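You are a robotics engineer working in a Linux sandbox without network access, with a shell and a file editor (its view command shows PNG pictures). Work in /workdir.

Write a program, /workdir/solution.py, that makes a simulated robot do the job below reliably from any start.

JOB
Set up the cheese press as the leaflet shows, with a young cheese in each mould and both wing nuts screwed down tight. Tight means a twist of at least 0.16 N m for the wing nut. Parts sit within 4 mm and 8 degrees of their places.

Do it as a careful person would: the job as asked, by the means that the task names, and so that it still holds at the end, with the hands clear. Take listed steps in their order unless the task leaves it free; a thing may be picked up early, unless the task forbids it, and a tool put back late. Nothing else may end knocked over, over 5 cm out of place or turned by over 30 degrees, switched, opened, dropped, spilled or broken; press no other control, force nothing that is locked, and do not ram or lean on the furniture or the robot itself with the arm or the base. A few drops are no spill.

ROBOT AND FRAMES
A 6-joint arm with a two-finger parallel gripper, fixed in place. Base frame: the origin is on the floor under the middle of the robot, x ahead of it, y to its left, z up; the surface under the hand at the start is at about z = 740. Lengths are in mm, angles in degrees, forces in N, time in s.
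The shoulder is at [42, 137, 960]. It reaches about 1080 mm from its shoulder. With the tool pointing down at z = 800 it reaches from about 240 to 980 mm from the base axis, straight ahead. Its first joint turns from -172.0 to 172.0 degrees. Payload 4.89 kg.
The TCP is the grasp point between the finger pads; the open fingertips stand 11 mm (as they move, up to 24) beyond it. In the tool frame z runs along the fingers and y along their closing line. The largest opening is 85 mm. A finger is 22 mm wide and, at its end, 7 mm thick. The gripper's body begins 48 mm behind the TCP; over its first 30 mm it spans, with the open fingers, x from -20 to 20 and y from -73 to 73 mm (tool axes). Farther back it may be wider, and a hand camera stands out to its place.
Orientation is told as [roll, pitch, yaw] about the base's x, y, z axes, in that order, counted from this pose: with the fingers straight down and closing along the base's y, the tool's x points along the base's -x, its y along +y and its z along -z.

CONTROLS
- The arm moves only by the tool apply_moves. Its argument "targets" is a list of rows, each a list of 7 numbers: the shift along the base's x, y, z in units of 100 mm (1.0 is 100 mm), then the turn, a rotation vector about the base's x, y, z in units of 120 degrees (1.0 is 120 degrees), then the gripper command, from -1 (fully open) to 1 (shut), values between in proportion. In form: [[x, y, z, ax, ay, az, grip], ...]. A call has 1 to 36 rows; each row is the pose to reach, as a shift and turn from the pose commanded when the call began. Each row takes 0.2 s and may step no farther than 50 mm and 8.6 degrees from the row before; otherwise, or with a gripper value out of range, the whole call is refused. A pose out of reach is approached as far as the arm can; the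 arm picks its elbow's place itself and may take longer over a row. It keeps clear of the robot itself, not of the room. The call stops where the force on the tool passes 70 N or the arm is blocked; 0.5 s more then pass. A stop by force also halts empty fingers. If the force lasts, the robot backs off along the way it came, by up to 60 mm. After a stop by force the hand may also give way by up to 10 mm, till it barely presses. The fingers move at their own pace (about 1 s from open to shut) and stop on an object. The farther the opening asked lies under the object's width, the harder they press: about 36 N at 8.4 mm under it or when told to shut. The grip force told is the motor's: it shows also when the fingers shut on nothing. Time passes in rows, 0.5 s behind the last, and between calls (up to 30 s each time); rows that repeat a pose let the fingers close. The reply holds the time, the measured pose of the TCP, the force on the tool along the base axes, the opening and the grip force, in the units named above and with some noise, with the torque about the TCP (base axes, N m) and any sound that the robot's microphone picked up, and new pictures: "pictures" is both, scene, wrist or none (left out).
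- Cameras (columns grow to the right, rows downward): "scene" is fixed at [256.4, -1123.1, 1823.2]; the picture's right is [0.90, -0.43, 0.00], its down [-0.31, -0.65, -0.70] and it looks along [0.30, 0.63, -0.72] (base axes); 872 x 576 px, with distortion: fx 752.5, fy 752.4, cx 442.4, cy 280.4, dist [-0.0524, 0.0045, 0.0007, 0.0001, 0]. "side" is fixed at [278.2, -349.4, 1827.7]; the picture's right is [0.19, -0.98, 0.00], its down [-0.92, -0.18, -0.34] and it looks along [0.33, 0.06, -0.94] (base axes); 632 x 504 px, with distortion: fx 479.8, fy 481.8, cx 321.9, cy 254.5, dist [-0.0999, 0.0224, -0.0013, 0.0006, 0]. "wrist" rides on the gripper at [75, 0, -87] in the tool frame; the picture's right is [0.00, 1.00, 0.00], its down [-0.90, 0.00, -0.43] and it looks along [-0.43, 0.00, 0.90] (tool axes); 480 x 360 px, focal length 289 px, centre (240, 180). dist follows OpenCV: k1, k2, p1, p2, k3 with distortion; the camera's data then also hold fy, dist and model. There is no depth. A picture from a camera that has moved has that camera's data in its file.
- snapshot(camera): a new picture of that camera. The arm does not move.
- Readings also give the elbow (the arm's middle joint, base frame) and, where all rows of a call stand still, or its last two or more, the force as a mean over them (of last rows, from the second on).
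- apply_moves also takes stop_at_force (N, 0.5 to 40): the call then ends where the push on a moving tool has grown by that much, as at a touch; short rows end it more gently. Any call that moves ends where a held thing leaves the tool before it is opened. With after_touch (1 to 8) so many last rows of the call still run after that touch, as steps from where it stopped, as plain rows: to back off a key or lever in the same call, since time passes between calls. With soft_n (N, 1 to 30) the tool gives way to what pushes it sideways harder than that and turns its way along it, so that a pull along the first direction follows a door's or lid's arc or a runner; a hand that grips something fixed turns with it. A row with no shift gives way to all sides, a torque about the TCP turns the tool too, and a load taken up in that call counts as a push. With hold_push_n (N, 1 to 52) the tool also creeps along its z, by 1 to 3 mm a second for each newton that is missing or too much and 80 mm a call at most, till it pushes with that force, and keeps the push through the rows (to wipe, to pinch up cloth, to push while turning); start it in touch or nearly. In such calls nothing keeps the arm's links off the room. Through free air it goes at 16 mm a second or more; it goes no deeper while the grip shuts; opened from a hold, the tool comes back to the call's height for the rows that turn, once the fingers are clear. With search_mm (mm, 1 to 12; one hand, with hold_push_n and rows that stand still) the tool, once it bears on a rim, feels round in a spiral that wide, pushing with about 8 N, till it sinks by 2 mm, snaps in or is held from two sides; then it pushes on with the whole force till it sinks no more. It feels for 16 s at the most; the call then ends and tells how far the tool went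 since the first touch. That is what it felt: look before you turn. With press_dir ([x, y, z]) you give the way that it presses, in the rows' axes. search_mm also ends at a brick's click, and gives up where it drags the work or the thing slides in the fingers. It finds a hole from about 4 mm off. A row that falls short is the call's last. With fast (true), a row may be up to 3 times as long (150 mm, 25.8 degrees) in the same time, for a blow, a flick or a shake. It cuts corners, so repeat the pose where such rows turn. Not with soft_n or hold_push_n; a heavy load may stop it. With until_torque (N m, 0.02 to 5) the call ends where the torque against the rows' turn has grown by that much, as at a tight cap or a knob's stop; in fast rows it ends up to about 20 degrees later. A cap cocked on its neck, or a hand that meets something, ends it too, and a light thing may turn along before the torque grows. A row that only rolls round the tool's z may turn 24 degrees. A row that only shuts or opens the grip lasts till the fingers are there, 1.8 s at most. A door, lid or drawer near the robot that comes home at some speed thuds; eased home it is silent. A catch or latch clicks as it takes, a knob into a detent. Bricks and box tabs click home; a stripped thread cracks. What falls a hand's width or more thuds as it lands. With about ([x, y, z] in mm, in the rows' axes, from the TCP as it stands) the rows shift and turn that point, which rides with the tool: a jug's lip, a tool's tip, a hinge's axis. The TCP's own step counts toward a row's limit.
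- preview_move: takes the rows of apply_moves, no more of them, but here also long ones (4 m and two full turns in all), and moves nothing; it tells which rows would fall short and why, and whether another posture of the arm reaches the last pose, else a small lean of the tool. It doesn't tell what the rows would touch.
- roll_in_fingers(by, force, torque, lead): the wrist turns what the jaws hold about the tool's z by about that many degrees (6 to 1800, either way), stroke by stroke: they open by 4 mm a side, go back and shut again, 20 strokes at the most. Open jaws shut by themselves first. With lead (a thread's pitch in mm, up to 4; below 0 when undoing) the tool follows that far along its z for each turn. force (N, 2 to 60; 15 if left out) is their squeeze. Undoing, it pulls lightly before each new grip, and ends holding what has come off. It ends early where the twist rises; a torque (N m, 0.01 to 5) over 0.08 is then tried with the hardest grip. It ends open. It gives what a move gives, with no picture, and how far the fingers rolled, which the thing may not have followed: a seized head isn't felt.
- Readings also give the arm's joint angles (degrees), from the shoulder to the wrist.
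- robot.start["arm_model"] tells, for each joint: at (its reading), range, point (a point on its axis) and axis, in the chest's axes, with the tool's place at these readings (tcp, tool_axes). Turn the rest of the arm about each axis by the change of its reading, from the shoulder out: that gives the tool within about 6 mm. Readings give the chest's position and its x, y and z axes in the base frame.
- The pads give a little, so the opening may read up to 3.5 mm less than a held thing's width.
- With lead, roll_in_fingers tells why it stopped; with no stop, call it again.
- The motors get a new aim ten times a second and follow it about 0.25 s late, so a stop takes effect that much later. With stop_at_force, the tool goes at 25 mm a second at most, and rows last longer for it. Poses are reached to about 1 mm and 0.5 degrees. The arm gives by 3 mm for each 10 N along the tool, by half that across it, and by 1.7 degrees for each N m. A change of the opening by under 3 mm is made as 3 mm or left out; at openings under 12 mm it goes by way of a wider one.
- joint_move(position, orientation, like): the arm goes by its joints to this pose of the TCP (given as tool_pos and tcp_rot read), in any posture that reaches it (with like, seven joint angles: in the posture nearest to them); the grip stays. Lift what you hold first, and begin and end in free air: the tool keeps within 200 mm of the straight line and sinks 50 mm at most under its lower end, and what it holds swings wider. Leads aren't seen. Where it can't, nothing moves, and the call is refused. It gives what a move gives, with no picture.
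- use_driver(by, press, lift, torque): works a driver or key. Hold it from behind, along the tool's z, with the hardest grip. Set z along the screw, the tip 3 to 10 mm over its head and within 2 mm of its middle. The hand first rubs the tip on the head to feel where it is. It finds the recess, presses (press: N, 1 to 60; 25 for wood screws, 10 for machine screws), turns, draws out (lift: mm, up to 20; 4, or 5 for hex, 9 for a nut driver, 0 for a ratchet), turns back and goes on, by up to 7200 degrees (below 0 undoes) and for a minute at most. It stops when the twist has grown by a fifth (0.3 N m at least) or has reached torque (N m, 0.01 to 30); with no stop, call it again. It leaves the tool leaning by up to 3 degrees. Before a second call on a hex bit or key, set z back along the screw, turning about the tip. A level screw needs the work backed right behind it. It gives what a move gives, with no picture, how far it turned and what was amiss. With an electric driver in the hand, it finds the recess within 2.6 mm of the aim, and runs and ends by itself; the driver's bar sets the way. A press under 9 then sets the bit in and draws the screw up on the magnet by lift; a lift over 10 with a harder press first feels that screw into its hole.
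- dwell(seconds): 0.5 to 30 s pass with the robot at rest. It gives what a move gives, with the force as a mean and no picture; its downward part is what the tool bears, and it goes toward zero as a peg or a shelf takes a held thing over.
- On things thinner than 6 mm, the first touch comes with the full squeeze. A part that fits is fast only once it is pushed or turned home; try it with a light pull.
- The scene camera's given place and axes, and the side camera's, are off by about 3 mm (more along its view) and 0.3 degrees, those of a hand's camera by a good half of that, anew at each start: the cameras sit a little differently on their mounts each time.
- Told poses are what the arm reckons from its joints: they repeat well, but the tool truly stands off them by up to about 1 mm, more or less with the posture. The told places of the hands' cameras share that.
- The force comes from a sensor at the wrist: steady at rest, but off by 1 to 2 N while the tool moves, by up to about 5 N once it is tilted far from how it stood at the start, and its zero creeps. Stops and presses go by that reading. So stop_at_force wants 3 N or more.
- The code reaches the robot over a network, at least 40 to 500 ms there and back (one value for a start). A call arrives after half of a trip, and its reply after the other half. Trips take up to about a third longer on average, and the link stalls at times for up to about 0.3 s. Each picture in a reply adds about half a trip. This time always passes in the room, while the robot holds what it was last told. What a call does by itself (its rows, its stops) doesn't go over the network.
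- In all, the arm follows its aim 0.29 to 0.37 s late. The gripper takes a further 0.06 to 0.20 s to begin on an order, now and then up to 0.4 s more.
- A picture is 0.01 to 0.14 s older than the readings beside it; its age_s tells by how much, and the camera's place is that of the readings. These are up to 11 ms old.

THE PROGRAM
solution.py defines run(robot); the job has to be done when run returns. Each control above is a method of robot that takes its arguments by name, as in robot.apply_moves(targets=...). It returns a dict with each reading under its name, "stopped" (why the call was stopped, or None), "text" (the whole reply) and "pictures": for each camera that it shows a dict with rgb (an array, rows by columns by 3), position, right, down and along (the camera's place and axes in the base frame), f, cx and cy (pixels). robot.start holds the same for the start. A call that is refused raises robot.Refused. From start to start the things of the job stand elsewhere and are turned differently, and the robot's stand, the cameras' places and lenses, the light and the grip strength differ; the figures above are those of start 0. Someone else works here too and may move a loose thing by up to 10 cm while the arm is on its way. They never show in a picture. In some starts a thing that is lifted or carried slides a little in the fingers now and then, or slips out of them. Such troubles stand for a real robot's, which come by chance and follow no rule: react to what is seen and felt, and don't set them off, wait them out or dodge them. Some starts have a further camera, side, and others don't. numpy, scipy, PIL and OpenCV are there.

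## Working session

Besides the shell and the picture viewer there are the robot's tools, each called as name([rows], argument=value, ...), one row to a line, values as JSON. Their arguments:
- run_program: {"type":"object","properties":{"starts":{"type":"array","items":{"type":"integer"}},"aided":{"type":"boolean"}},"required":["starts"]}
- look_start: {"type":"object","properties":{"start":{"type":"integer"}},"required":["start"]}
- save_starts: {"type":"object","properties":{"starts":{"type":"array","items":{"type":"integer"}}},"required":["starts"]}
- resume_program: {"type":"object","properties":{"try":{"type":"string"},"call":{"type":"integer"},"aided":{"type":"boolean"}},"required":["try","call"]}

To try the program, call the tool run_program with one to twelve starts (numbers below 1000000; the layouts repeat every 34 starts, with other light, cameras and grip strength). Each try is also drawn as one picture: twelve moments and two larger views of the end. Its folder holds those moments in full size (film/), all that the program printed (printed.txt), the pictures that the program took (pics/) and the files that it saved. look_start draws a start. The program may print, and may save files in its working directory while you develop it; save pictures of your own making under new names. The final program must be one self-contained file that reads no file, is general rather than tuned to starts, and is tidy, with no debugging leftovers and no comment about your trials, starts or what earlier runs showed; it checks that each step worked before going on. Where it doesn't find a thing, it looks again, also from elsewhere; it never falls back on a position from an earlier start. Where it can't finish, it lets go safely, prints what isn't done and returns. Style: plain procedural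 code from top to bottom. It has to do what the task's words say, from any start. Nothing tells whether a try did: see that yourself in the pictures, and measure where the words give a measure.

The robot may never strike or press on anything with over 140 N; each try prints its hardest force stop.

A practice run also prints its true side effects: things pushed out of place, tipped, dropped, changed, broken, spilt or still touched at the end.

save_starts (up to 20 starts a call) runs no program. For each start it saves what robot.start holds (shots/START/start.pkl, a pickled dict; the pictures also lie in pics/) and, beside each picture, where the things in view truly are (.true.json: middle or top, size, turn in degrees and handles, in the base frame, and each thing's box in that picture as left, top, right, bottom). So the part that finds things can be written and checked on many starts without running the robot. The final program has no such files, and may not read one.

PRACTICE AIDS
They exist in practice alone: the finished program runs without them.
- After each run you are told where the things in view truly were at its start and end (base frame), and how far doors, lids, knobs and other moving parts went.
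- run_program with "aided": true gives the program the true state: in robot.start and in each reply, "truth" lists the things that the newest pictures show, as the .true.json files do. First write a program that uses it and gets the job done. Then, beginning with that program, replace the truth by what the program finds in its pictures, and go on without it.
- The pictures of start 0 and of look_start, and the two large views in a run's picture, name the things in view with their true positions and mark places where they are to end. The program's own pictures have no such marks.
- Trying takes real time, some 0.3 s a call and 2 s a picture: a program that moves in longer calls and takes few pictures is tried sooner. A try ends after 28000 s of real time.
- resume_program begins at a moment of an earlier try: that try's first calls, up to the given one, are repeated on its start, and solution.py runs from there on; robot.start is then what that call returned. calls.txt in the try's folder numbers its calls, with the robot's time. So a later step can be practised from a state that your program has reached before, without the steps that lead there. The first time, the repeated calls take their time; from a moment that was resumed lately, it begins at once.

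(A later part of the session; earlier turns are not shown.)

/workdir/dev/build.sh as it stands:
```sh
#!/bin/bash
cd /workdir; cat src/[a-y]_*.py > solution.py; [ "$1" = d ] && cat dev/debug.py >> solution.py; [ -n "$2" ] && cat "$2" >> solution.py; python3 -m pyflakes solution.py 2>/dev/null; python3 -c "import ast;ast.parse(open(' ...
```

```bash
cd /workdir && cat src/g_stock.py src/h_handling.py
```

```text
# ---------------------------------------------------------------- finding the things

def overview(spots, swivel=0):
    """Pictures from high above these places on the table."""
    views = []
    for spot in spots:
        reach = np.array([*spot, world.table + 390]) - world.shoulder
        reach[:2] *= min(1, 785 / length(reach[:2]))
        travel(pose(world.shoulder + reach, hand_turn(swivel)), OPEN)
        views.append(look())
    return views


def survey(swivel):
    """Pictures of the whole table, in two rows about the press."""
    centre = world.slate.p[1] if world.slate.known else world.aim.p[1] / 2
    spots = [(420, -290), (420, 0), (420, 290), (680, 270), (680, 0), (680, -270)]
    return overview([(x - abs(swivel), centre + y) for x, y in spots], swivel)


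def missing():
    return [part for part in world.parts if not part.known]


def move_press(before):
    """What sits on the slate goes where the slate has gone."""
    if world.slate.R[:, 0] @ before.R[:, 0] < 0:
        world.slate.R = world.slate.R @ turn(Z, 180)
    for part in world.parts:
        if part.placed:
            set_pose(part, compose(world.slate, compose(inverse(before), part)))


def take_stock(views, centre, radius, toppled):
    """Forgets the things that the pictures contradict and looks for all that are missing."""
    before = pose(world.slate.p, world.slate.R)
    for part in others(world.held):
        if not part.placed and part.shape is not LEAFLET and support(part, views, unseen=1) < 0.5:
            part.known = fit_on_table(part, views) > 0.55
    for shape in SHAPES:
        wanted = [part for part in missing() if part.shape is shape]
        rests = shape.rests if toppled else shape.rests[:1]
        for part, found in zip(wanted, detect(shape, views, centre, radius, rests, len(wanted)) if wanted else ()):
            set_pose(part, found)
            part.known = True
    move_press(before)


def find_slate(views):
    """The slate's size in the pictures also tells how far back the camera sits."""
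    for found in () if world.slate.known else detect(SLATE, views, views[0].tool.p + 300 * X, 900, [UPRIGHT]):
        set_pose(world.slate, found)
        world.slate.known = True
    if world.slate.known:
        fit(world.slate, views, (6, 6, 0, 0, 0, 3), reaches=WIDE, mount_leeway=(0.5, 0.5, 3, 0.2, 0.2, 0.2))


def search_table():
    """Surveys the table, again from other sides while something is missing. The leaflet is
    only in the way, so the job can do without it."""
    views = []
    for swivel in (0, 30, -30):
        views = views[-6:] + survey(swivel)
        if world.wood is None:
            world.wood = table_colour(views)
            find_slate(views)
        for toppled in (False, True):
            if missing():
                take_stock(views, np.array([700, world.aim.p[1] + 270]), 800, toppled)
        if not missing():
            break
    names = [part.shape.name for part in missing() if part.shape is not LEAFLET]
    if names:
        raise RuntimeError("not found: " + ", ".join(names))
    world.survey = views


def find_everything():
    """Finds the slate, then the parts about it, and notes how far the table reaches at least."""
    for y in world.aim.p[1] / 2 + np.array([0, 300, -300]):
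        if not world.slate.known:
            find_slate(overview([(400, y)]))
    search_table()
    corners = np.vstack(solid_corners(others()))
    world.wall = max(corners[:, 0].max() + 25, max(part.p[0] for part in others()) + 110)
    world.area = ConvexHull([part.p[:2] for part in others() if part.shape is not LEAFLET]).equations


def feel_height():
    """Touches the slate between its rods, which tells the height of the table."""
    point = world.slate.p + (26 + fingertip(0)) * Z
    tools = [pose(point + HOVER * Z, hand_turn(heading(world.slate.R[:, 0]) + side * 90)) for side in SIDES]
    travel(tools[pose_costs(tools, hand_balls(0), others()).argmin()], 0)
    if fit(world.slate, [look()], (4, 4, 2, 0, 0, 3), reaches=WIDE) < 0.5:
        raise RuntimeError("the slate is not where it was")
    change = lower(point - 12 * Z, [point[2]]) - 12
    touched = world.reading["stopped"]
    rise()
    if not touched:
        raise RuntimeError("the slate was not felt")
    world.table += change
    for part in world.parts:
        part.p[2] += change


def fit_slate_and_camera(views):
    """Fits both together, seeking the edges near and far in turn, and keeps what fits best."""
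    slate, mount, fits = world.slate, world.mount, []
    start = pose([*slate.p[:2], world.table], stood_up(slate.R))
    for reaches in ((4, 3), (12, 8, 5), (20, 14, 9, 5)):
        set_pose(slate, start)
        world.mount = mount
        fit(slate, views, (5, 5, 0, 0, 0, 1), reaches=reaches, mount_leeway=(3, 3, 3, 0.4, 0.4, 0.4))
        seen = fit(slate, views, (2, 2, 0, 0.15, 0.15, 1), mount_leeway=(1.5, 1.5, 1.5, 0.3, 0.3, 0.3))
        fits.append((seen, pose(slate.p, slate.R), world.mount))
    seen, best, world.mount = max([(0.6, start, mount)] + fits, key=lambda f: f[0])
    set_pose(slate, best)
    return seen > 0.6


def gauge_rods():
    """Measures the rods from several sides, and with them how the camera sits on the hand."""
    slate, before = world.slate, pose(world.slate.p, world.slate.R)
    world.focus = slate.p
    tips = [slate.p + slate.R @ [side * ROD_X, 0, ROD_TOP - 25] for side in SIDES]
    if not fit_slate_and_camera([view for tip in tips for view in look_around(tip, 100, 195)]):
        raise RuntimeError("the slate is not where it was")
    move_press(before)


def refine_places():
    """Once the table's height and the camera's seat are measured, the survey tells more."""
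    for part in others(world.slate):
        before = pose(part.p, part.R)
        if fit_on_table(part, world.survey, reaches=(4, 2, 1.5)) < 0.55:
            set_pose(part, before)


# ---------------------------------------------------------------- taking and putting

def confirm(part, views):
    """Refines the place of a part that is in view. A lying one may have rolled or tipped."""
    before = pose(part.p, part.R)
    rests = [turn(Z, bearing(part) + 90) @ R for R in part.shape.rests if lying(part) and abs(R[2, 2]) < 0.9]
    if fit_best(part, views, [before] + [make_part(part.shape, middle(part), R) for R in rests], (WIDE, NARROW)) < 0.5:
        set_pose(part, before)
        raise RuntimeError(f"the {part.shape.name} is not where it was")


def see_grasp(view, leeway):
    """Refines how the held part sits in the fingers, and returns the picture's support."""
    seen = fit(world.held, [view], leeway, world.tool.R, NARROW if max(leeway) < 2 else WIDE)
    world.grasp = compose(inverse(world.tool), world.held)
    return seen


def check_grasp(view):
    """Notices if the held part has slid down or swung in the fingers."""
    part, before = world.held, compose(world.tool, world.grasp)
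    sag = 1.0 if part.shape is TRAY else 0.1
    scores = []
    for drop in range(15):
        set_pose(part, shifted(before, -drop * Z))
        scores.append(support(part, [view]) - 0.06 * (drop > 0))
    drop = np.argmax(scores) if max(scores) > 0.42 else 0
    set_pose(part, shifted(before, -drop * Z))
    tries = [(see_grasp(view, (0.5 if drop else 0.1, 0.1, 0.5 if drop else 0.1, sag, 0.3, 0.2)), world.grasp)]
    if tries[0][0] < world.grasp_support - 0.15:
        tries.append((see_grasp(view, (3, 0.2, 3, sag, 5, 0.5)) - 0.1, world.grasp))
    world.grasp = max(tries, key=lambda t: t[0])[1]
    set_pose(part, compose(world.tool, world.grasp))


def squeeze(part, grip):
    """Shuts the fingers on the part; on a cheese just so far that they carry it."""
    opening = grip.shut
    set_grip(opening)
    while part.shape is CHEESE and world.reading["finger_force"] < 3.6 and opening > grip.shut - 3:
        opening -= np.clip((5 - world.reading["finger_force"]) / 3.3, 0.4, 0.8)
        set_grip(opening + 6)
        set_grip(opening)


def between_fingers(part, point):
    """The part's pose once the fingers have drawn this point of it to their middle and set it square."""
    closing, spot = world.tool.R[:, 1], part.p + part.R @ point
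    R = turn(unit(np.cross(closing, Z)), 90 - angle_between(closing, Z)) @ part.R
    return pose(spot - closing * (closing @ (spot - world.tool.p)) - R @ point, R)


def aim_at(part, grip):
    """Brings the hand over the part by sight. Returns the pose to come down to."""
    if grip is None:
        raise RuntimeError(f"no way to grip the {part.shape.name}")
    world.focus, world.grip = middle(part), grip
    before, views = Record(**vars(part)), []
    if part.shape is BAR:
        across = bearing(part) + 90
        views = look_from(middle(part), [across if np.cos(np.radians(across)) > 0 else across + 180], 230)
    travel(shifted(grip.tool, HOVER * Z), grip.opening)
    views.append(look())
    confirm(part, views)
    if abs(tilt_of(part.R) - tilt_of(before.R)) > 8 or roll_of(part) > roll_of(before) + 14:
        raise RuntimeError(f"the {part.shape.name} has rolled over")
    swivel = turn(Z, bearing(part) - bearing(before))
    goal = pose(middle(part) + swivel @ (grip.tool.p - middle(before)), swivel @ grip.tool.R)
    if not np.isfinite(pose_costs([goal], hand_balls(grip.opening - 2), others(part))[0]):
        raise RuntimeError(f"no room to grip the {part.shape.name}")
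    travel(shifted(goal, 45 * Z))
    return goal, views[:-1]


def take(part, grip):
    """Comes down on the part, grips it and lifts it."""
    goal, views = aim_at(part, grip)
    if lower(goal.p, [goal.p[2] - 4], force=5) > 2.5:
        raise RuntimeError(f"the fingers met something at the {part.shape.name}")
    before = middle(part)
    views.append(look())
    fit_on_table(part, views, 1.5)
    if support(part, views, unseen=1) < 0.35 or length(middle(part) - before) > 3:
        raise RuntimeError(f"the {part.shape.name} has shifted")
    squeeze(part, grip)
    if not holds():
        raise RuntimeError(f"the {part.shape.name} was not gripped")
    world.held, world.rest = part, stood_up(part.R) if upright(part) else part.R
    set_pose(part, between_fingers(part, grip.point))
    world.grasp_support = see_grasp(look(), (0.2 if part.shape is BAR else 1, 0.5, 0.1, 0.3 if upright(part) else 6, 0.3, 1))
    rise(30)


def level_wings(nut):
    """A nut that has rolled onto one wing gives no hold, so both are pressed onto the table."""
    goal, _ = aim_at(nut, levelling_touch(nut))
    lower(goal.p, [goal.p[2] + 8, goal.p[2]])
    rise()
    confirm(nut, [look()])


def drag_clear(part, touch):
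    """Presses lightly on a hemmed-in part and draws it along the table to where it has more room."""
    goal, _ = aim_at(part, touch)
    lower(goal.p - 5 * Z, [goal.p[2]], force=3)
    if not world.reading["stopped"] or world.tool.p[2] > goal.p[2] + 4:
        raise RuntimeError(f"the top of the {part.shape.name} was not felt")
    send([(touch.shift * k / 10, 0 * Z) for k in range(11)], hold_push_n=4)
    rise()
    part.p = part.p + touch.shift
    confirm(part, [look()])


def tool_for(place):
    """The tool's pose that brings the held part to a place."""
    return compose(place, inverse(world.grasp))


def bring_over(place, height):
    """Carries the held part to so high above a place, and looks how it then sits in the fingers."""
    travel(shifted(tool_for(place), (height + 25) * Z))
    world.focus, view = place.p, look()
    check_grasp(view)
    return view


def let_go():
    world.held = None
    set_grip(world.grip.opening)
    rise()


def put_down(R):
    """Sets the held part down at a free place, turned like R but for its yaw."""
    part = world.held
    place = free_place(part, R)
    bring_over(place, 0)
    goal = tool_for(place)
    travel(shifted(goal, 15 * Z))
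    if lower(goal.p - 1.2 * Z, [goal.p[2]]) > 13:
        raise RuntimeError(f"something is in the way of the {part.shape.name}")
    let_go()
    set_pose(part, settled(place))
    if not upright(part):
        note(world.robot.dwell(seconds=4))
    confirm(part, [look()])


def make_ready(part):
    """Fetches the part nearer and stands it up, till it can be taken from straight above."""
    for _ in range(7):
        if plain_grip(part):
            return
        if roll_of(part) > 11 and levelling_touch(part):
            level_wings(part)
        grip = next_grip(part) or fetching_grip(part)
        touch = None if grip else dragging_touch(part)
        if touch:
            drag_clear(part, touch)
        else:
            take(part, grip or awkward_grip(part))
            put_down(world.grip.release)
    raise RuntimeError(f"the {part.shape.name} cannot be made ready")
```

```bash
cd /workdir && cat src/i_press.py src/j_run.py dev/debug.py
```

```text
# ---------------------------------------------------------------- building the press
# For each shape: the heights of its underside, over that of the thing it goes on, at which
# it comes to rest and at which it enters.

SEATS = {"tray": (26, 32.5), "mould": (4, 10.4), "cheese": (4, 70), "follower": (44, 70),
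         "bar": (130, ROD_TOP), "spring": (146, ROD_TOP), "wing nut": (186.5, ROD_TOP)}
NUT_SEATED, PITCH = 178.0, 1.45
TIGHT = 0.25


def seat_point(part, base, offset):
    """Where the part's underside comes to rest, and how far above that it enters."""
    rest, entry = SEATS[part.shape.name]
    return base.p + base.R @ [offset, 0, rest], entry - rest


def seat_turn(part, base, offset):
    """Of the turns in which the held part fits, the one that suits the arm best."""
    point, _ = seat_point(part, base, offset)
    if part.shape is NUT:
        return stood_up(hand_turn(heading(point - world.shoulder) + 90) @ world.grasp.R)
    if part.shape.round:
        turns = [turn(Z, yaw) @ stood_up(part.R) for yaw in range(0, 360, 10)]
    else:
        turns = [turn(Z, heading(base.R[:, 0]) + yaw) for yaw in (0, 180)]
    sunk = 45 * Z * (part.shape is CHEESE)
    costs = pose_costs([tool_for(pose(point + sunk, R)) for R in turns], hand_balls(world.grip.opening),
                       [other for other in others(part) if other is not base or base.shape is not MOULD])
    if not np.isfinite(costs).any():
        raise RuntimeError(f"no room to put the {part.shape.name} in")
    return turns[costs.argmin()]


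def check_base(base, view):
    if support(world.slate, [view], unseen=1) < 0.35:
        raise RuntimeError("the slate is not where it was")
    if base is not world.slate:
        fit(base, [view], (0.4, 0.4, 0, 0, 0, 0 if base.shape.round else 0.2), reaches=(2, 1.5))


def insert(part, base, offset, R):
    """Lowers the held part into its seat, feeling for the way in if it lands on a rim.
    Returns whether it got there."""
    point, entry = seat_point(part, base, offset)
    check_base(base, bring_over(pose(point, R), entry))
    point, entry = seat_point(part, base, offset)
    travel(shifted(tool_for(pose(point, R)), (entry + 12) * Z))
    goal = point - world.tool.R @ world.grasp.p
    marks = [goal[2], goal[2] + entry]
    if base.shape is MOULD:
        goal[2] = max(goal[2], base.p[2] + 72 + fingertip(world.grip.width))
    if lower(goal, marks) < 2.5:
        return True
    check_grasp(look())
    for _ in range(2):
        if part.p[2] - point[2] > 2.5 and part.shape is not CHEESE:
            send([(0 * Z, 0 * Z)] * 5, hold_push_n=3, search_mm=3)
            check_load()
    return part.p[2] - point[2] < (20 if part.shape is SPRING else 2.5)


def spin(degrees, step, sink=0.0, **options):
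    """Turns the tool about the upright, clockwise if below 0. True if nothing stopped it."""
    count = int(np.ceil(abs(degrees) / step))
    return send([(-sink * k / count * Z, degrees * k / count * Z) for k in range(1, count + 1)], **options)


def start_thread():
    """Turns the held nut on under a light push, and tries with a light pull if it has taken."""
    spin(-240, 20, hold_push_n=3)
    follow([world.aim] * 2)
    height, pushing = world.tool.p[2], world.reading["contact_force"][2]
    follow([shifted(world.aim, 2.5 * Z)] * 3)
    taken = world.tool.p[2] - height < 1.2 and world.reading["contact_force"][2] < pushing - 2
    follow([shifted(world.aim, -2.5 * Z)])
    check_load()
    return taken


def cheese_shows(mould, view):
    """Whether the inside of the mould is yellower than its wall."""
    away = unit((mould.p - camera(view).p) * [1, 1, 0])
    inside, wall = (np.median(sample(tone(view), project(view, mould.p + points[None]))[0], axis=0) for points in
                    (circle(6, 44) + 8 * away, circle(3, 45) * [0.3, 0.3, 1] - 30 * away))
    return inside[1] > wall[1] + 0.03


def fit_over(part, point, heights, views):
    """Finds the part at one of these heights over the point, and returns its support."""
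    fits, R = [], stood_up(part.R)
    for height in heights:
        set_pose(part, pose(point + height * Z, R))
        fits.append((fit(part, views, (1.5, 1.5, 1.5, 1, 1, 0 if part.shape.round else 2)), pose(part.p, part.R)))
    seen, best = max(fits, key=lambda f: f[0])
    set_pose(part, best)
    return seen


def check_seated(part, base, offset):
    """Looks whether the part sits in its place, and notes where exactly. When in doubt it looks
    from more sides, and also higher up, where the part may have caught."""
    point, _ = seat_point(part, base, offset)
    views = [look()] + (look_from(point, [heading(point - world.shoulder)], 200) if part.shape is TRAY else [])
    if part.shape is CHEESE:
        part.p = point
        part.known = cheese_shows(base, views[0]) or any(
            cheese_shows(base, view) for view in look_around(point + 45 * Z, 60, 200))
    elif part.p[2] > point[2] + 2.5 or fit_over(part, point, [0], views) < 0.62 or length(part.p - point) > 3:
        views += look_around(point + part.shape.middle, 70, 200)
        part.known = fit_over(part, point, range(0, 48, 4), views) > 0.45
    part.placed = part.known and length(part.p - point) < 3.5 and tilt_of(part.R) < 6
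    if not part.placed:
        raise RuntimeError(f"the {part.shape.name} does not sit in its place")
    if part.shape in (TRAY, MOULD):
        part.p[2], part.R = point[2], stood_up(part.R)
        fit(part, views, (1.5, 1.5, 0, 0, 0, 0 if part.shape.round else 1), reaches=NARROW)


def put_in(part, base, offset):
    """One step of the leaflet: the part goes onto the base, so far along it from its middle."""
    make_ready(part)
    take(part, plain_grip(part))
    for _ in range(3):
        if insert(part, base, offset, seat_turn(part, base, offset)) and (part.shape is not NUT or start_thread()):
            let_go()
            return check_seated(part, base, offset)
        rise(max(20, base.p[2] + SEATS[part.shape.name][1] + 15 - part.p[2]))
    raise RuntimeError(f"the {part.shape.name} does not go in")


def twist():
    """The torque against turning clockwise, as the middle one of three readings."""
    readings = [world.reading["torque"][2]]
    for _ in range(2):
        note(world.robot.dwell(seconds=0.5))
        readings.append(world.reading["torque"][2])
    return float(np.median(readings))


def turn_nut(nut, degrees, step, **options):
    """Turns the gripped nut clockwise, following its thread. True if the torque stayed low."""
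    before = world.tool.R
    free = spin(-degrees, step, PITCH * degrees / 360, **options)
    turned = (30 - heading((world.tool.R @ before.T)[:, 0])) % 360 - 30
    nut.R = turn(Z, -turned) @ nut.R
    nut.p[2] = max(nut.p[2] - PITCH * turned / 360, world.slate.p[2] + NUT_SEATED)
    return free


def screw_down(nut):
    """Grips the nut by its hub and runs it down by half turns, then tightens it by degrees."""
    world.focus = nut.p
    world.grip = Record(width=18, opening=55)
    reach = (fingertip(18) + 4) * Z
    tools = [pose(nut.p + reach, hand_turn(heading(nut.R[:, 0]) + yaw)) for yaw in (0, 180)]
    tool = min(tools, key=lambda t: abs(stance(t)[5] + 1.4))
    travel(shifted(tool, 45 * Z), world.grip.opening)
    if lower(tool.p, [], force=5) > 2.5:
        raise RuntimeError("the fingers met something at the wing nut")
    for _ in range(24):
        idle = world.reading["torque"][2]
        set_grip(0)
        if not holds():
            raise RuntimeError("the wing nut was not gripped")
        room = 140 - np.degrees(stance(world.aim)[5])
        if not turn_nut(nut, min(180, room), 8, until_torque=0.11):
            for _ in range(22):
                torque = twist() - idle
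                if torque >= TIGHT:
                    let_go()
                    return check_screwed_down(nut, torque)
                turn_nut(nut, 2, 2)
        set_grip(world.grip.opening)
        back = np.clip(np.degrees(stance(world.aim)[5]) + 170, 0, 359) // 180 * 180
        if back:
            spin(back, 23)
    raise RuntimeError("the wing nut does not get tight")


def check_screwed_down(nut, torque):
    views = look_around(nut.p + 8 * Z, 60, 180)
    fit(nut, views, (0.5, 0.5, 3, 0, 0, 20), reaches=WIDE)
    gap = nut.p[2] - world.slate.p[2] - NUT_SEATED
    if gap > 3:
        raise RuntimeError(f"the wing nut is stuck {gap:.0f} mm above its spring")
    print(f"wing nut tightened to {torque:.2f} N m")


# ---------------------------------------------------------------- the job

def recover():
    """After a mishap: gets clear, looks where things are now, and puts down what is held."""
    if not world.held:
        set_grip(max(world.grip.opening, world.width))
    rise()
    if world.area is not None:
        spot = np.array([*world.focus[:2], world.table + 20])
        take_stock(look_around(spot, 60, 340), spot, 260, toppled=True)
        if any(part.shape is not LEAFLET for part in missing()):
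            search_table()
    if world.held:
        put_down(world.rest)


def insist(action, *arguments):
    """Does one step, and tries it anew after each mishap."""
    for world.mishaps in range(10):
        try:
            if world.mishaps:
                recover()
            return action(*arguments)
        except RuntimeError as error:
            print(f"Trouble: {error}.")
    raise RuntimeError("too many mishaps")


def withdraw():
    """Sets down what is still held and takes the hand up and away."""
    if world.held:
        try:
            put_down(world.rest)
        except RuntimeError:
            pass
    if world.held:
        lower(world.aim.p - (middle(world.held)[2] - world.table) * Z, [])
    let_go()
    overview([(420, world.aim.p[1] / 2)])


def begin(robot):
    start = robot.start
    world.robot, world.held, world.wood, world.area = robot, None, None, None
    note(start)
    world.aim, world.focus, world.opening = world.tool, world.tool.p, OPEN
    world.grip = Record(width=OPEN, opening=OPEN)
    world.shoulder = np.add(start["chest position"], start["arm_model"]["point"][0])
    world.table, world.wall = 740.0, np.inf
    world.mishaps, world.chance = 0, np.random.default_rng(0)
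    picture = start["pictures"]["wrist"]
    eye = pose(picture["position"], np.transpose([picture[axis] for axis in ("right", "down", "along")]))
    world.mount = compose(inverse(world.tool), eye)
    world.mount.R = Rotation.from_matrix(world.mount.R).as_matrix()
    world.parts = [make_part(shape, 0 * Z, np.eye(3)) for shape in SHAPES + SHAPES[4:]]
    for part in world.parts:
        part.known = False
    world.slate = world.parts[0]


def run(robot):
    begin(robot)
    slate = world.slate
    (tray,), moulds, cheeses, followers, (bar,), springs, nuts = (
        [part for part in world.parts if part.shape is shape]
        for shape in (TRAY, MOULD, CHEESE, FOLLOWER, BAR, SPRING, NUT))
    steps = [("find the parts", find_everything), ("feel the slate", feel_height), ("measure the rods", gauge_rods)]
    steps += [("find the parts", refine_places)]
    steps += [("bring the parts within reach", make_ready, part) for part in world.parts[2:]]
    steps += [("put the tray on the slate", put_in, tray, slate, 0)]
    steps += [("stand a mould in the tray", put_in, m, tray, side * SEAT_X) for m, side in zip(moulds, SIDES)]
    steps += [("put a cheese in a mould", put_in, c, m, 0) for c, m in zip(cheeses, moulds)]
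    steps += [("set a follower on a cheese", put_in, f, m, 0) for f, m in zip(followers, moulds)]
    steps += [("measure the rods", gauge_rods), ("lay the bar on the followers", put_in, bar, slate, 0)]
    steps += [("slip a spring over a rod", put_in, s, slate, side * ROD_X) for s, side in zip(springs, SIDES)]
    steps += [("start a wing nut on a rod", put_in, n, slate, side * ROD_X) for n, side in zip(nuts, SIDES)]
    steps += [("screw a wing nut down tight", screw_down, nut) for nut in nuts]
    try:
        while steps:
            insist(*steps[0][1:])
            steps.pop(0)
        print("The press is set up.")
    except (RuntimeError, robot.Refused) as error:
        print(f"Gave up: {error}. Not done: {'; '.join(dict.fromkeys(step[0] for step in steps))}.")
    try:
        withdraw()
    except (RuntimeError, robot.Refused) as error:
        print(f"The hand could not withdraw: {error}.")


# ================================================================ development only
import pickle as _pk, time as _time, traceback as _tb
_D = Record(log=None, looks=[], truth=None, calls=0, t0=_time.process_time())
def _say(*a):
    if _D.log is None: _D.log = open("log.txt", "w")
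    _D.log.write(" ".join(map(str, a)) + "\n"); _D.log.flush()
def _r(v, n=1): return np.round(np.asarray(v, float), n).tolist()
def _true(part):
    c = [t for t in (_D.truth or []) if t["name"].split()[-1] == part.shape.name.split()[-1]]
    if not c: return ""
    t = min(c, key=lambda t: length(np.array(t["centre"]) - middle(part)))
    e = f"err {_r(middle(part) - t['centre'])} tilt {angle_between(part.R[:, 2], Z):.1f}/{t['tilt']}"
    if not part.shape.round: e += f" dyaw {(heading(part.R[:, 0]) - t['yaw'] + 90) % 180 - 90:.1f}"
    return e
class _Spy:
    def __init__(s, r): s.r, s.start, s.Refused = r, r.start, r.Refused
    def __getattr__(s, name):
        def call(**k):
            r = getattr(s.r, name)(**k); _D.calls += 1
            if name == "snapshot":
                _D.truth = r.get("truth")
                _D.looks.append(dict(call=_D.calls, tool=(world.tool.p, world.tool.R), width=world.width, truth=_D.truth, table=world.table,
                    mount=(world.mount.p, world.mount.R), held=[p is world.held for p in world.parts], f=r["pictures"]["wrist"]["f"],
                    parts=[(p.shape.name, p.p.copy(), p.R, p.known, p.placed) for p in world.parts]))
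                _pk.dump(_D.looks, open("looks.pkl", "wb")); _say(f"    {_D.calls} LOOK {len(_D.looks) - 1}")
            else:
                extra = [l for l in r["text"].split("\n") if l.split(":")[0] not in ("time_s", "tool_pos", "tcp_rot", "contact_force", "mean force", "torque", "opening", "finger_force", "joint angles", "elbow", "chest position", "chest axes", "joints allow a turn about the tool's z of", "truth")]
                _say(f"    {_D.calls} t{r['time_s']} n{len(k.get('targets', []))}", *[f"{a[:5]}={b}" for a, b in k.items() if a != "targets"], r["tool_pos"], r["tcp_rot"], "F", r["contact_force"], "T", r["torque"][2], "w", r["opening"], r["finger_force"], " | ".join(extra)[:230])
            return r
        return call
def _wrap(name, show):
    f = globals()[name]
    def g(*a, **k):
        out = f(*a, **k); _say(" ", name, show(out, *a, **k)); return out
    globals()[name] = g
def _trace(name):
    f = globals()[name]
    def g(*a, **k):
        _say(name, *[x.shape.name if hasattr(x, "known") else f"tilt{x.tilt} c{x.cost:.0f}" if hasattr(x, "tilt") else "" for x in a], f"cpu {_time.process_time() - _D.t0:.0f}")
        try: return f(*a, **k)
        except RuntimeError as e:
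            _say("!!", name, e); raise
    globals()[name] = g
_fit, _detect = fit, detect
def fit(part, views, leeway, *a, **k):
    m, R = middle(part), part.R; s = _fit(part, views, leeway, *a, **k)
    if any(part is p for p in world.parts):
        _say(f"  fit {part.shape.name} v{len(views)} {list(leeway)} s={s:.2f} moved {_r(middle(part) - m)} {_r(rotvec(part.R @ R.T))} at {_r(part.p)}", _true(part))
    return s
_wrap("detect", lambda out, shape, *a, **k: f"{shape.name} {[(_r(p.p), round(heading(p.R[:, 0])), round(angle_between(p.R[:, 2], Z))) for p in out]}")
_wrap("gauge_rods", lambda out: f"mount {_r(world.mount.p, 2)} {_r(rotvec(world.mount.R), 2)} table {world.table:.1f} wall {world.wall:.0f}")
_wrap("check_grasp", lambda out, v: f"support {support(world.held, [v]):.2f}/{world.grasp_support:.2f} grasp {_r(world.grasp.p)} {_true(world.held)}")
_wrap("check_base", lambda out, b, v: f"slate support {support(world.slate, [v], 1):.2f}")
_wrap("lower", lambda out, *a, **k: f"short {out:.1f}")
_wrap("start_thread", lambda out: out)
_wrap("cheese_shows", lambda out, *a: out)
for _n in "drag_clear level_wings put_in take put_down insert screw_down recover search_table find_everything feel_height check_seated".split(): _trace(_n)
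_run = run
def run(robot):
    try: _run(_Spy(robot))
    except Exception:
        print(_tb.format_exc()[-900:])
    print(f"sim {world.reading['time_s']} cpu {_time.process_time() - _D.t0:.0f}")
```

```bash
cd /workdir && dev/build.sh d && cd dev && export OMP_NUM_THREADS=1 && (python3 mock.py $(seq 0 16) > m1.txt 2>&1 & python3 mock.py $(seq 17 33) > m2.txt 2>&1; wait); cut -c1-200 m1.txt m2.txt | head -80
```

```text
1593 solution.py
0 sim 478s calls 192 pics 84 cpu 4  nut:0L0>32/w44/c19/g17  nut:12L0>90/w44/c5/g13  nut:30L0>0/w44/c12/g9
1 sim 478s calls 193 pics 84 cpu 8 ower:-56L0>0/w28/c26/g12  nut:0L0>32/w44/c19/g17  nut:0L0>32/w44/c19/g17
2 sim 475s calls 193 pics 84 cpu 7 eese:-16L0>0/w51/c6/g26  nut:0L0>32/w44/c19/g17  nut:30L0>0/w44/c12/g18
3 sim 470s calls 192 pics 84 cpu 6 ould:-28L0>0/w60/c11/g13  nut:30L0>0/w44/c12/g18  nut:0L0>32/w44/c19/g17
4 sim 466s calls 192 pics 84 cpu 6 ower:-20L0>0/w28/c8/g28  nut:30L0>0/w44/c12/g14  nut:0L0>32/w44/c19/g17
5 sim 453s calls 182 pics 79 cpu 4  nut:0L0>32/w44/c19/g17  nut:-30L0>24/w44/c26/g18
6 sim 462s calls 191 pics 84 cpu 6 ring:-16L0>0/w20/c6/g28  nut:0L0>32/w44/c19/g17  nut:0L0>32/w44/c19/g17 bar:0L0>0/w36/c0/g4
7 sim 454s calls 180 pics 79 cpu 3  nut:0L0>32/w44/c19/g9  nut:0L0>32/w44/c19/g10 ring:0L0>0/w20/c0/g4
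8 sim 510s calls 202 pics 89 cpu 5  nut:8L5>90/w44/c18/g17  nut:30L0>0/w44/c12/g14  nut:24L0>90/w44/c10/g12  nut:30L0>0/w44/c12/g9
9 sim 527s calls 214 pics 94 cpu 8 eese:32L0>0/w51/c13/g20 ring:12L0>0/w20/c5/g28  nut:0L0>32/w44/c19/g17  nut:0L0>32/w44/c19/g17
10 sim 478s calls 193 pics 84 cpu 8 ould:-12L0>0/w60/c5/g30  nut:30L0>0/w44/c12/g18  nut:30L0>0/w44/c12/g18
11 sim 499s calls 203 pics 89 cpu 10 ould:-32L0>0/w60/c17/g5  nut:35L0>0/w44/c14/g14  nut:30L0>0/w44/c12/g13 ring:20L0>0/w20/c8/g20
12 sim 455s calls 182 pics 79 cpu 3  nut:30L0>0/w44/c12/g18  nut:30L0>0/w44/c12/g18 bar:0L0>0/w36/c0/g3
13 sim 571s calls 230 pics 100 cpu 10 bar:-20L0>0/w36/c8/g17 ower:36L0>0/w28/c14/g17 ring:-52L0>0/w20/c21/g8  nut:20L0>90/w19/c33/g9  nut:30L0>0/w44/c12/g4  nut:30L0>0/w44/c12/g18
14 sim 459s calls 182 pics 79 cpu 3  nut:30L0>0/w44/c12/g11  nut:30L0>0/w44/c12/g18
15 sim 477s calls 194 pics 84 cpu 6 ower:-24L0>0/w28/c10/g30  nut:0L0>32/w44/c19/g17  nut:30L0>0/w44/c12/g18
16 sim 471s calls 191 pics 84 cpu 7 ould:-20L0>0/w60/c8/g28  nut:0L0>32/w44/c19/g17  nut:0L0>32/w44/c19/g17 bar:0L0>0/w36/c0/g3
17 sim 483s calls 193 pics 85 cpu 5 bar:-24L5>0/w36/c51/g10  nut:0L0>32/w44/c19/g13  nut:30L0>0/w44/c12/g18
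18 sim 546s calls 219 pics 94 cpu 13 ould:-16L0>0/w60/c6/g30 ower:-58L0>0/w28/c23/g9  nut:20L0>90/w44/c8/g18  nut:0L0>32/w44/c19/g11  nut:30L0>0/w44/c12/g10 bar:0L0>0/w36/c0/g4
19 sim 489s calls 203 pics 89 cpu 6 eese:-44L0>0/w51/c18/g25  nut:0L0>32/w44/c19/g17  nut:0L0>32/w44/c19/g14  nut:-16L0>0/w44/c6/g7
20 sim 475s calls 193 pics 84 cpu 5 ower:-28L0>0/w28/c11/g15  nut:30L0>0/w44/c12/g14  nut:30L0>0/w44/c12/g12
21 sim 505s calls 204 pics 89 cpu 6 ower:-20L0>0/w28/c8/g25  nut:-28L5>90/w44/c26/g8  nut:-30L0>24/w44/c26/g15  nut:30L0>0/w44/c12/g18
22 sim 539s calls 216 pics 95 cpu 15 bar:-24L0>0/w36/c10/g17 ower:-58L5>0/w28/c38/g4 [8s] ring:28L0>0/w20/c11/g27  nut:0L0>32/w44/c19/g11  nut:30L0>0/w44/c12/g8
23 sim 472s calls 191 pics 84 cpu 5 eese:-16L0>0/w51/c6/g30  nut:30L0>0/w44/c12/g18  nut:0L0>32/w44/c19/g17
24 sim 453s calls 182 pics 79 cpu 5  nut:0L0>32/w44/c19/g17  nut:30L0>0/w44/c12/g18
25 sim 529s calls 215 pics 94 cpu 13 ould:-24L0>0/w60/c10/g30 ring:-8L0>0/w20/c3/g16  nut:30L0>0/w44/c12/g18 ring:-16L0>0/w20/c6/g24  nut:30L0>0/w44/c12/g18
26 sim 475s calls 192 pics 84 cpu 6 eese:-12L0>0/w51/c5/g28  nut:30L0>0/w44/c12/g18  nut:0L0>32/w44/c19/g17
27 sim 495s calls 201 pics 89 cpu 6 ower:32L0>0/w28/c13/g30  nut:0L0>32/w44/c19/g17  nut:-40L0>90/w44/c16/g12  nut:0L0>32/w44/c19/g17
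28 sim 522s calls 215 pics 95 cpu 8 bar:-24L0>0/w36/c10/g17 ower:-12L0>0/w28/c5/g30  nut:0L0>32/w44/c19/g17  nut:0L0>32/w44/c19/g17
29 sim 522s calls 212 pics 92 cpu 6 DRAG bar [-23. -10.   0.] c18 bar:0L5>0/w36/c15/g16 eese:16L0>0/w51/c6/g30  nut:30L0>0/w44/c12/g18  nut:0L0>32/w44/c19/g17
30 sim 512s calls 206 pics 89 cpu 8 ould:-24L25>0/w4/c85/g13 ower:20L0>0/w28/c8/g30  nut:30L0>0/w44/c12/g4  nut:0L0>32/w44/c19/g17
31 sim 504s calls 202 pics 89 cpu 5 ower:-60L0>0/w28/c24/g13  nut:-32L0>90/w44/c13/g5  nut:30L0>0/w44/c12/g18  nut:0L0>32/w44/c19/g17
32 sim 450s calls 181 pics 79 cpu 4  nut:30L0>0/w44/c12/g18  nut:0L0>32/w44/c19/g17
33 sim 454s calls 182 pics 79 cpu 3  nut:15L0>24/w44/c20/g13  nut:30L0>0/w44/c12/g18
```

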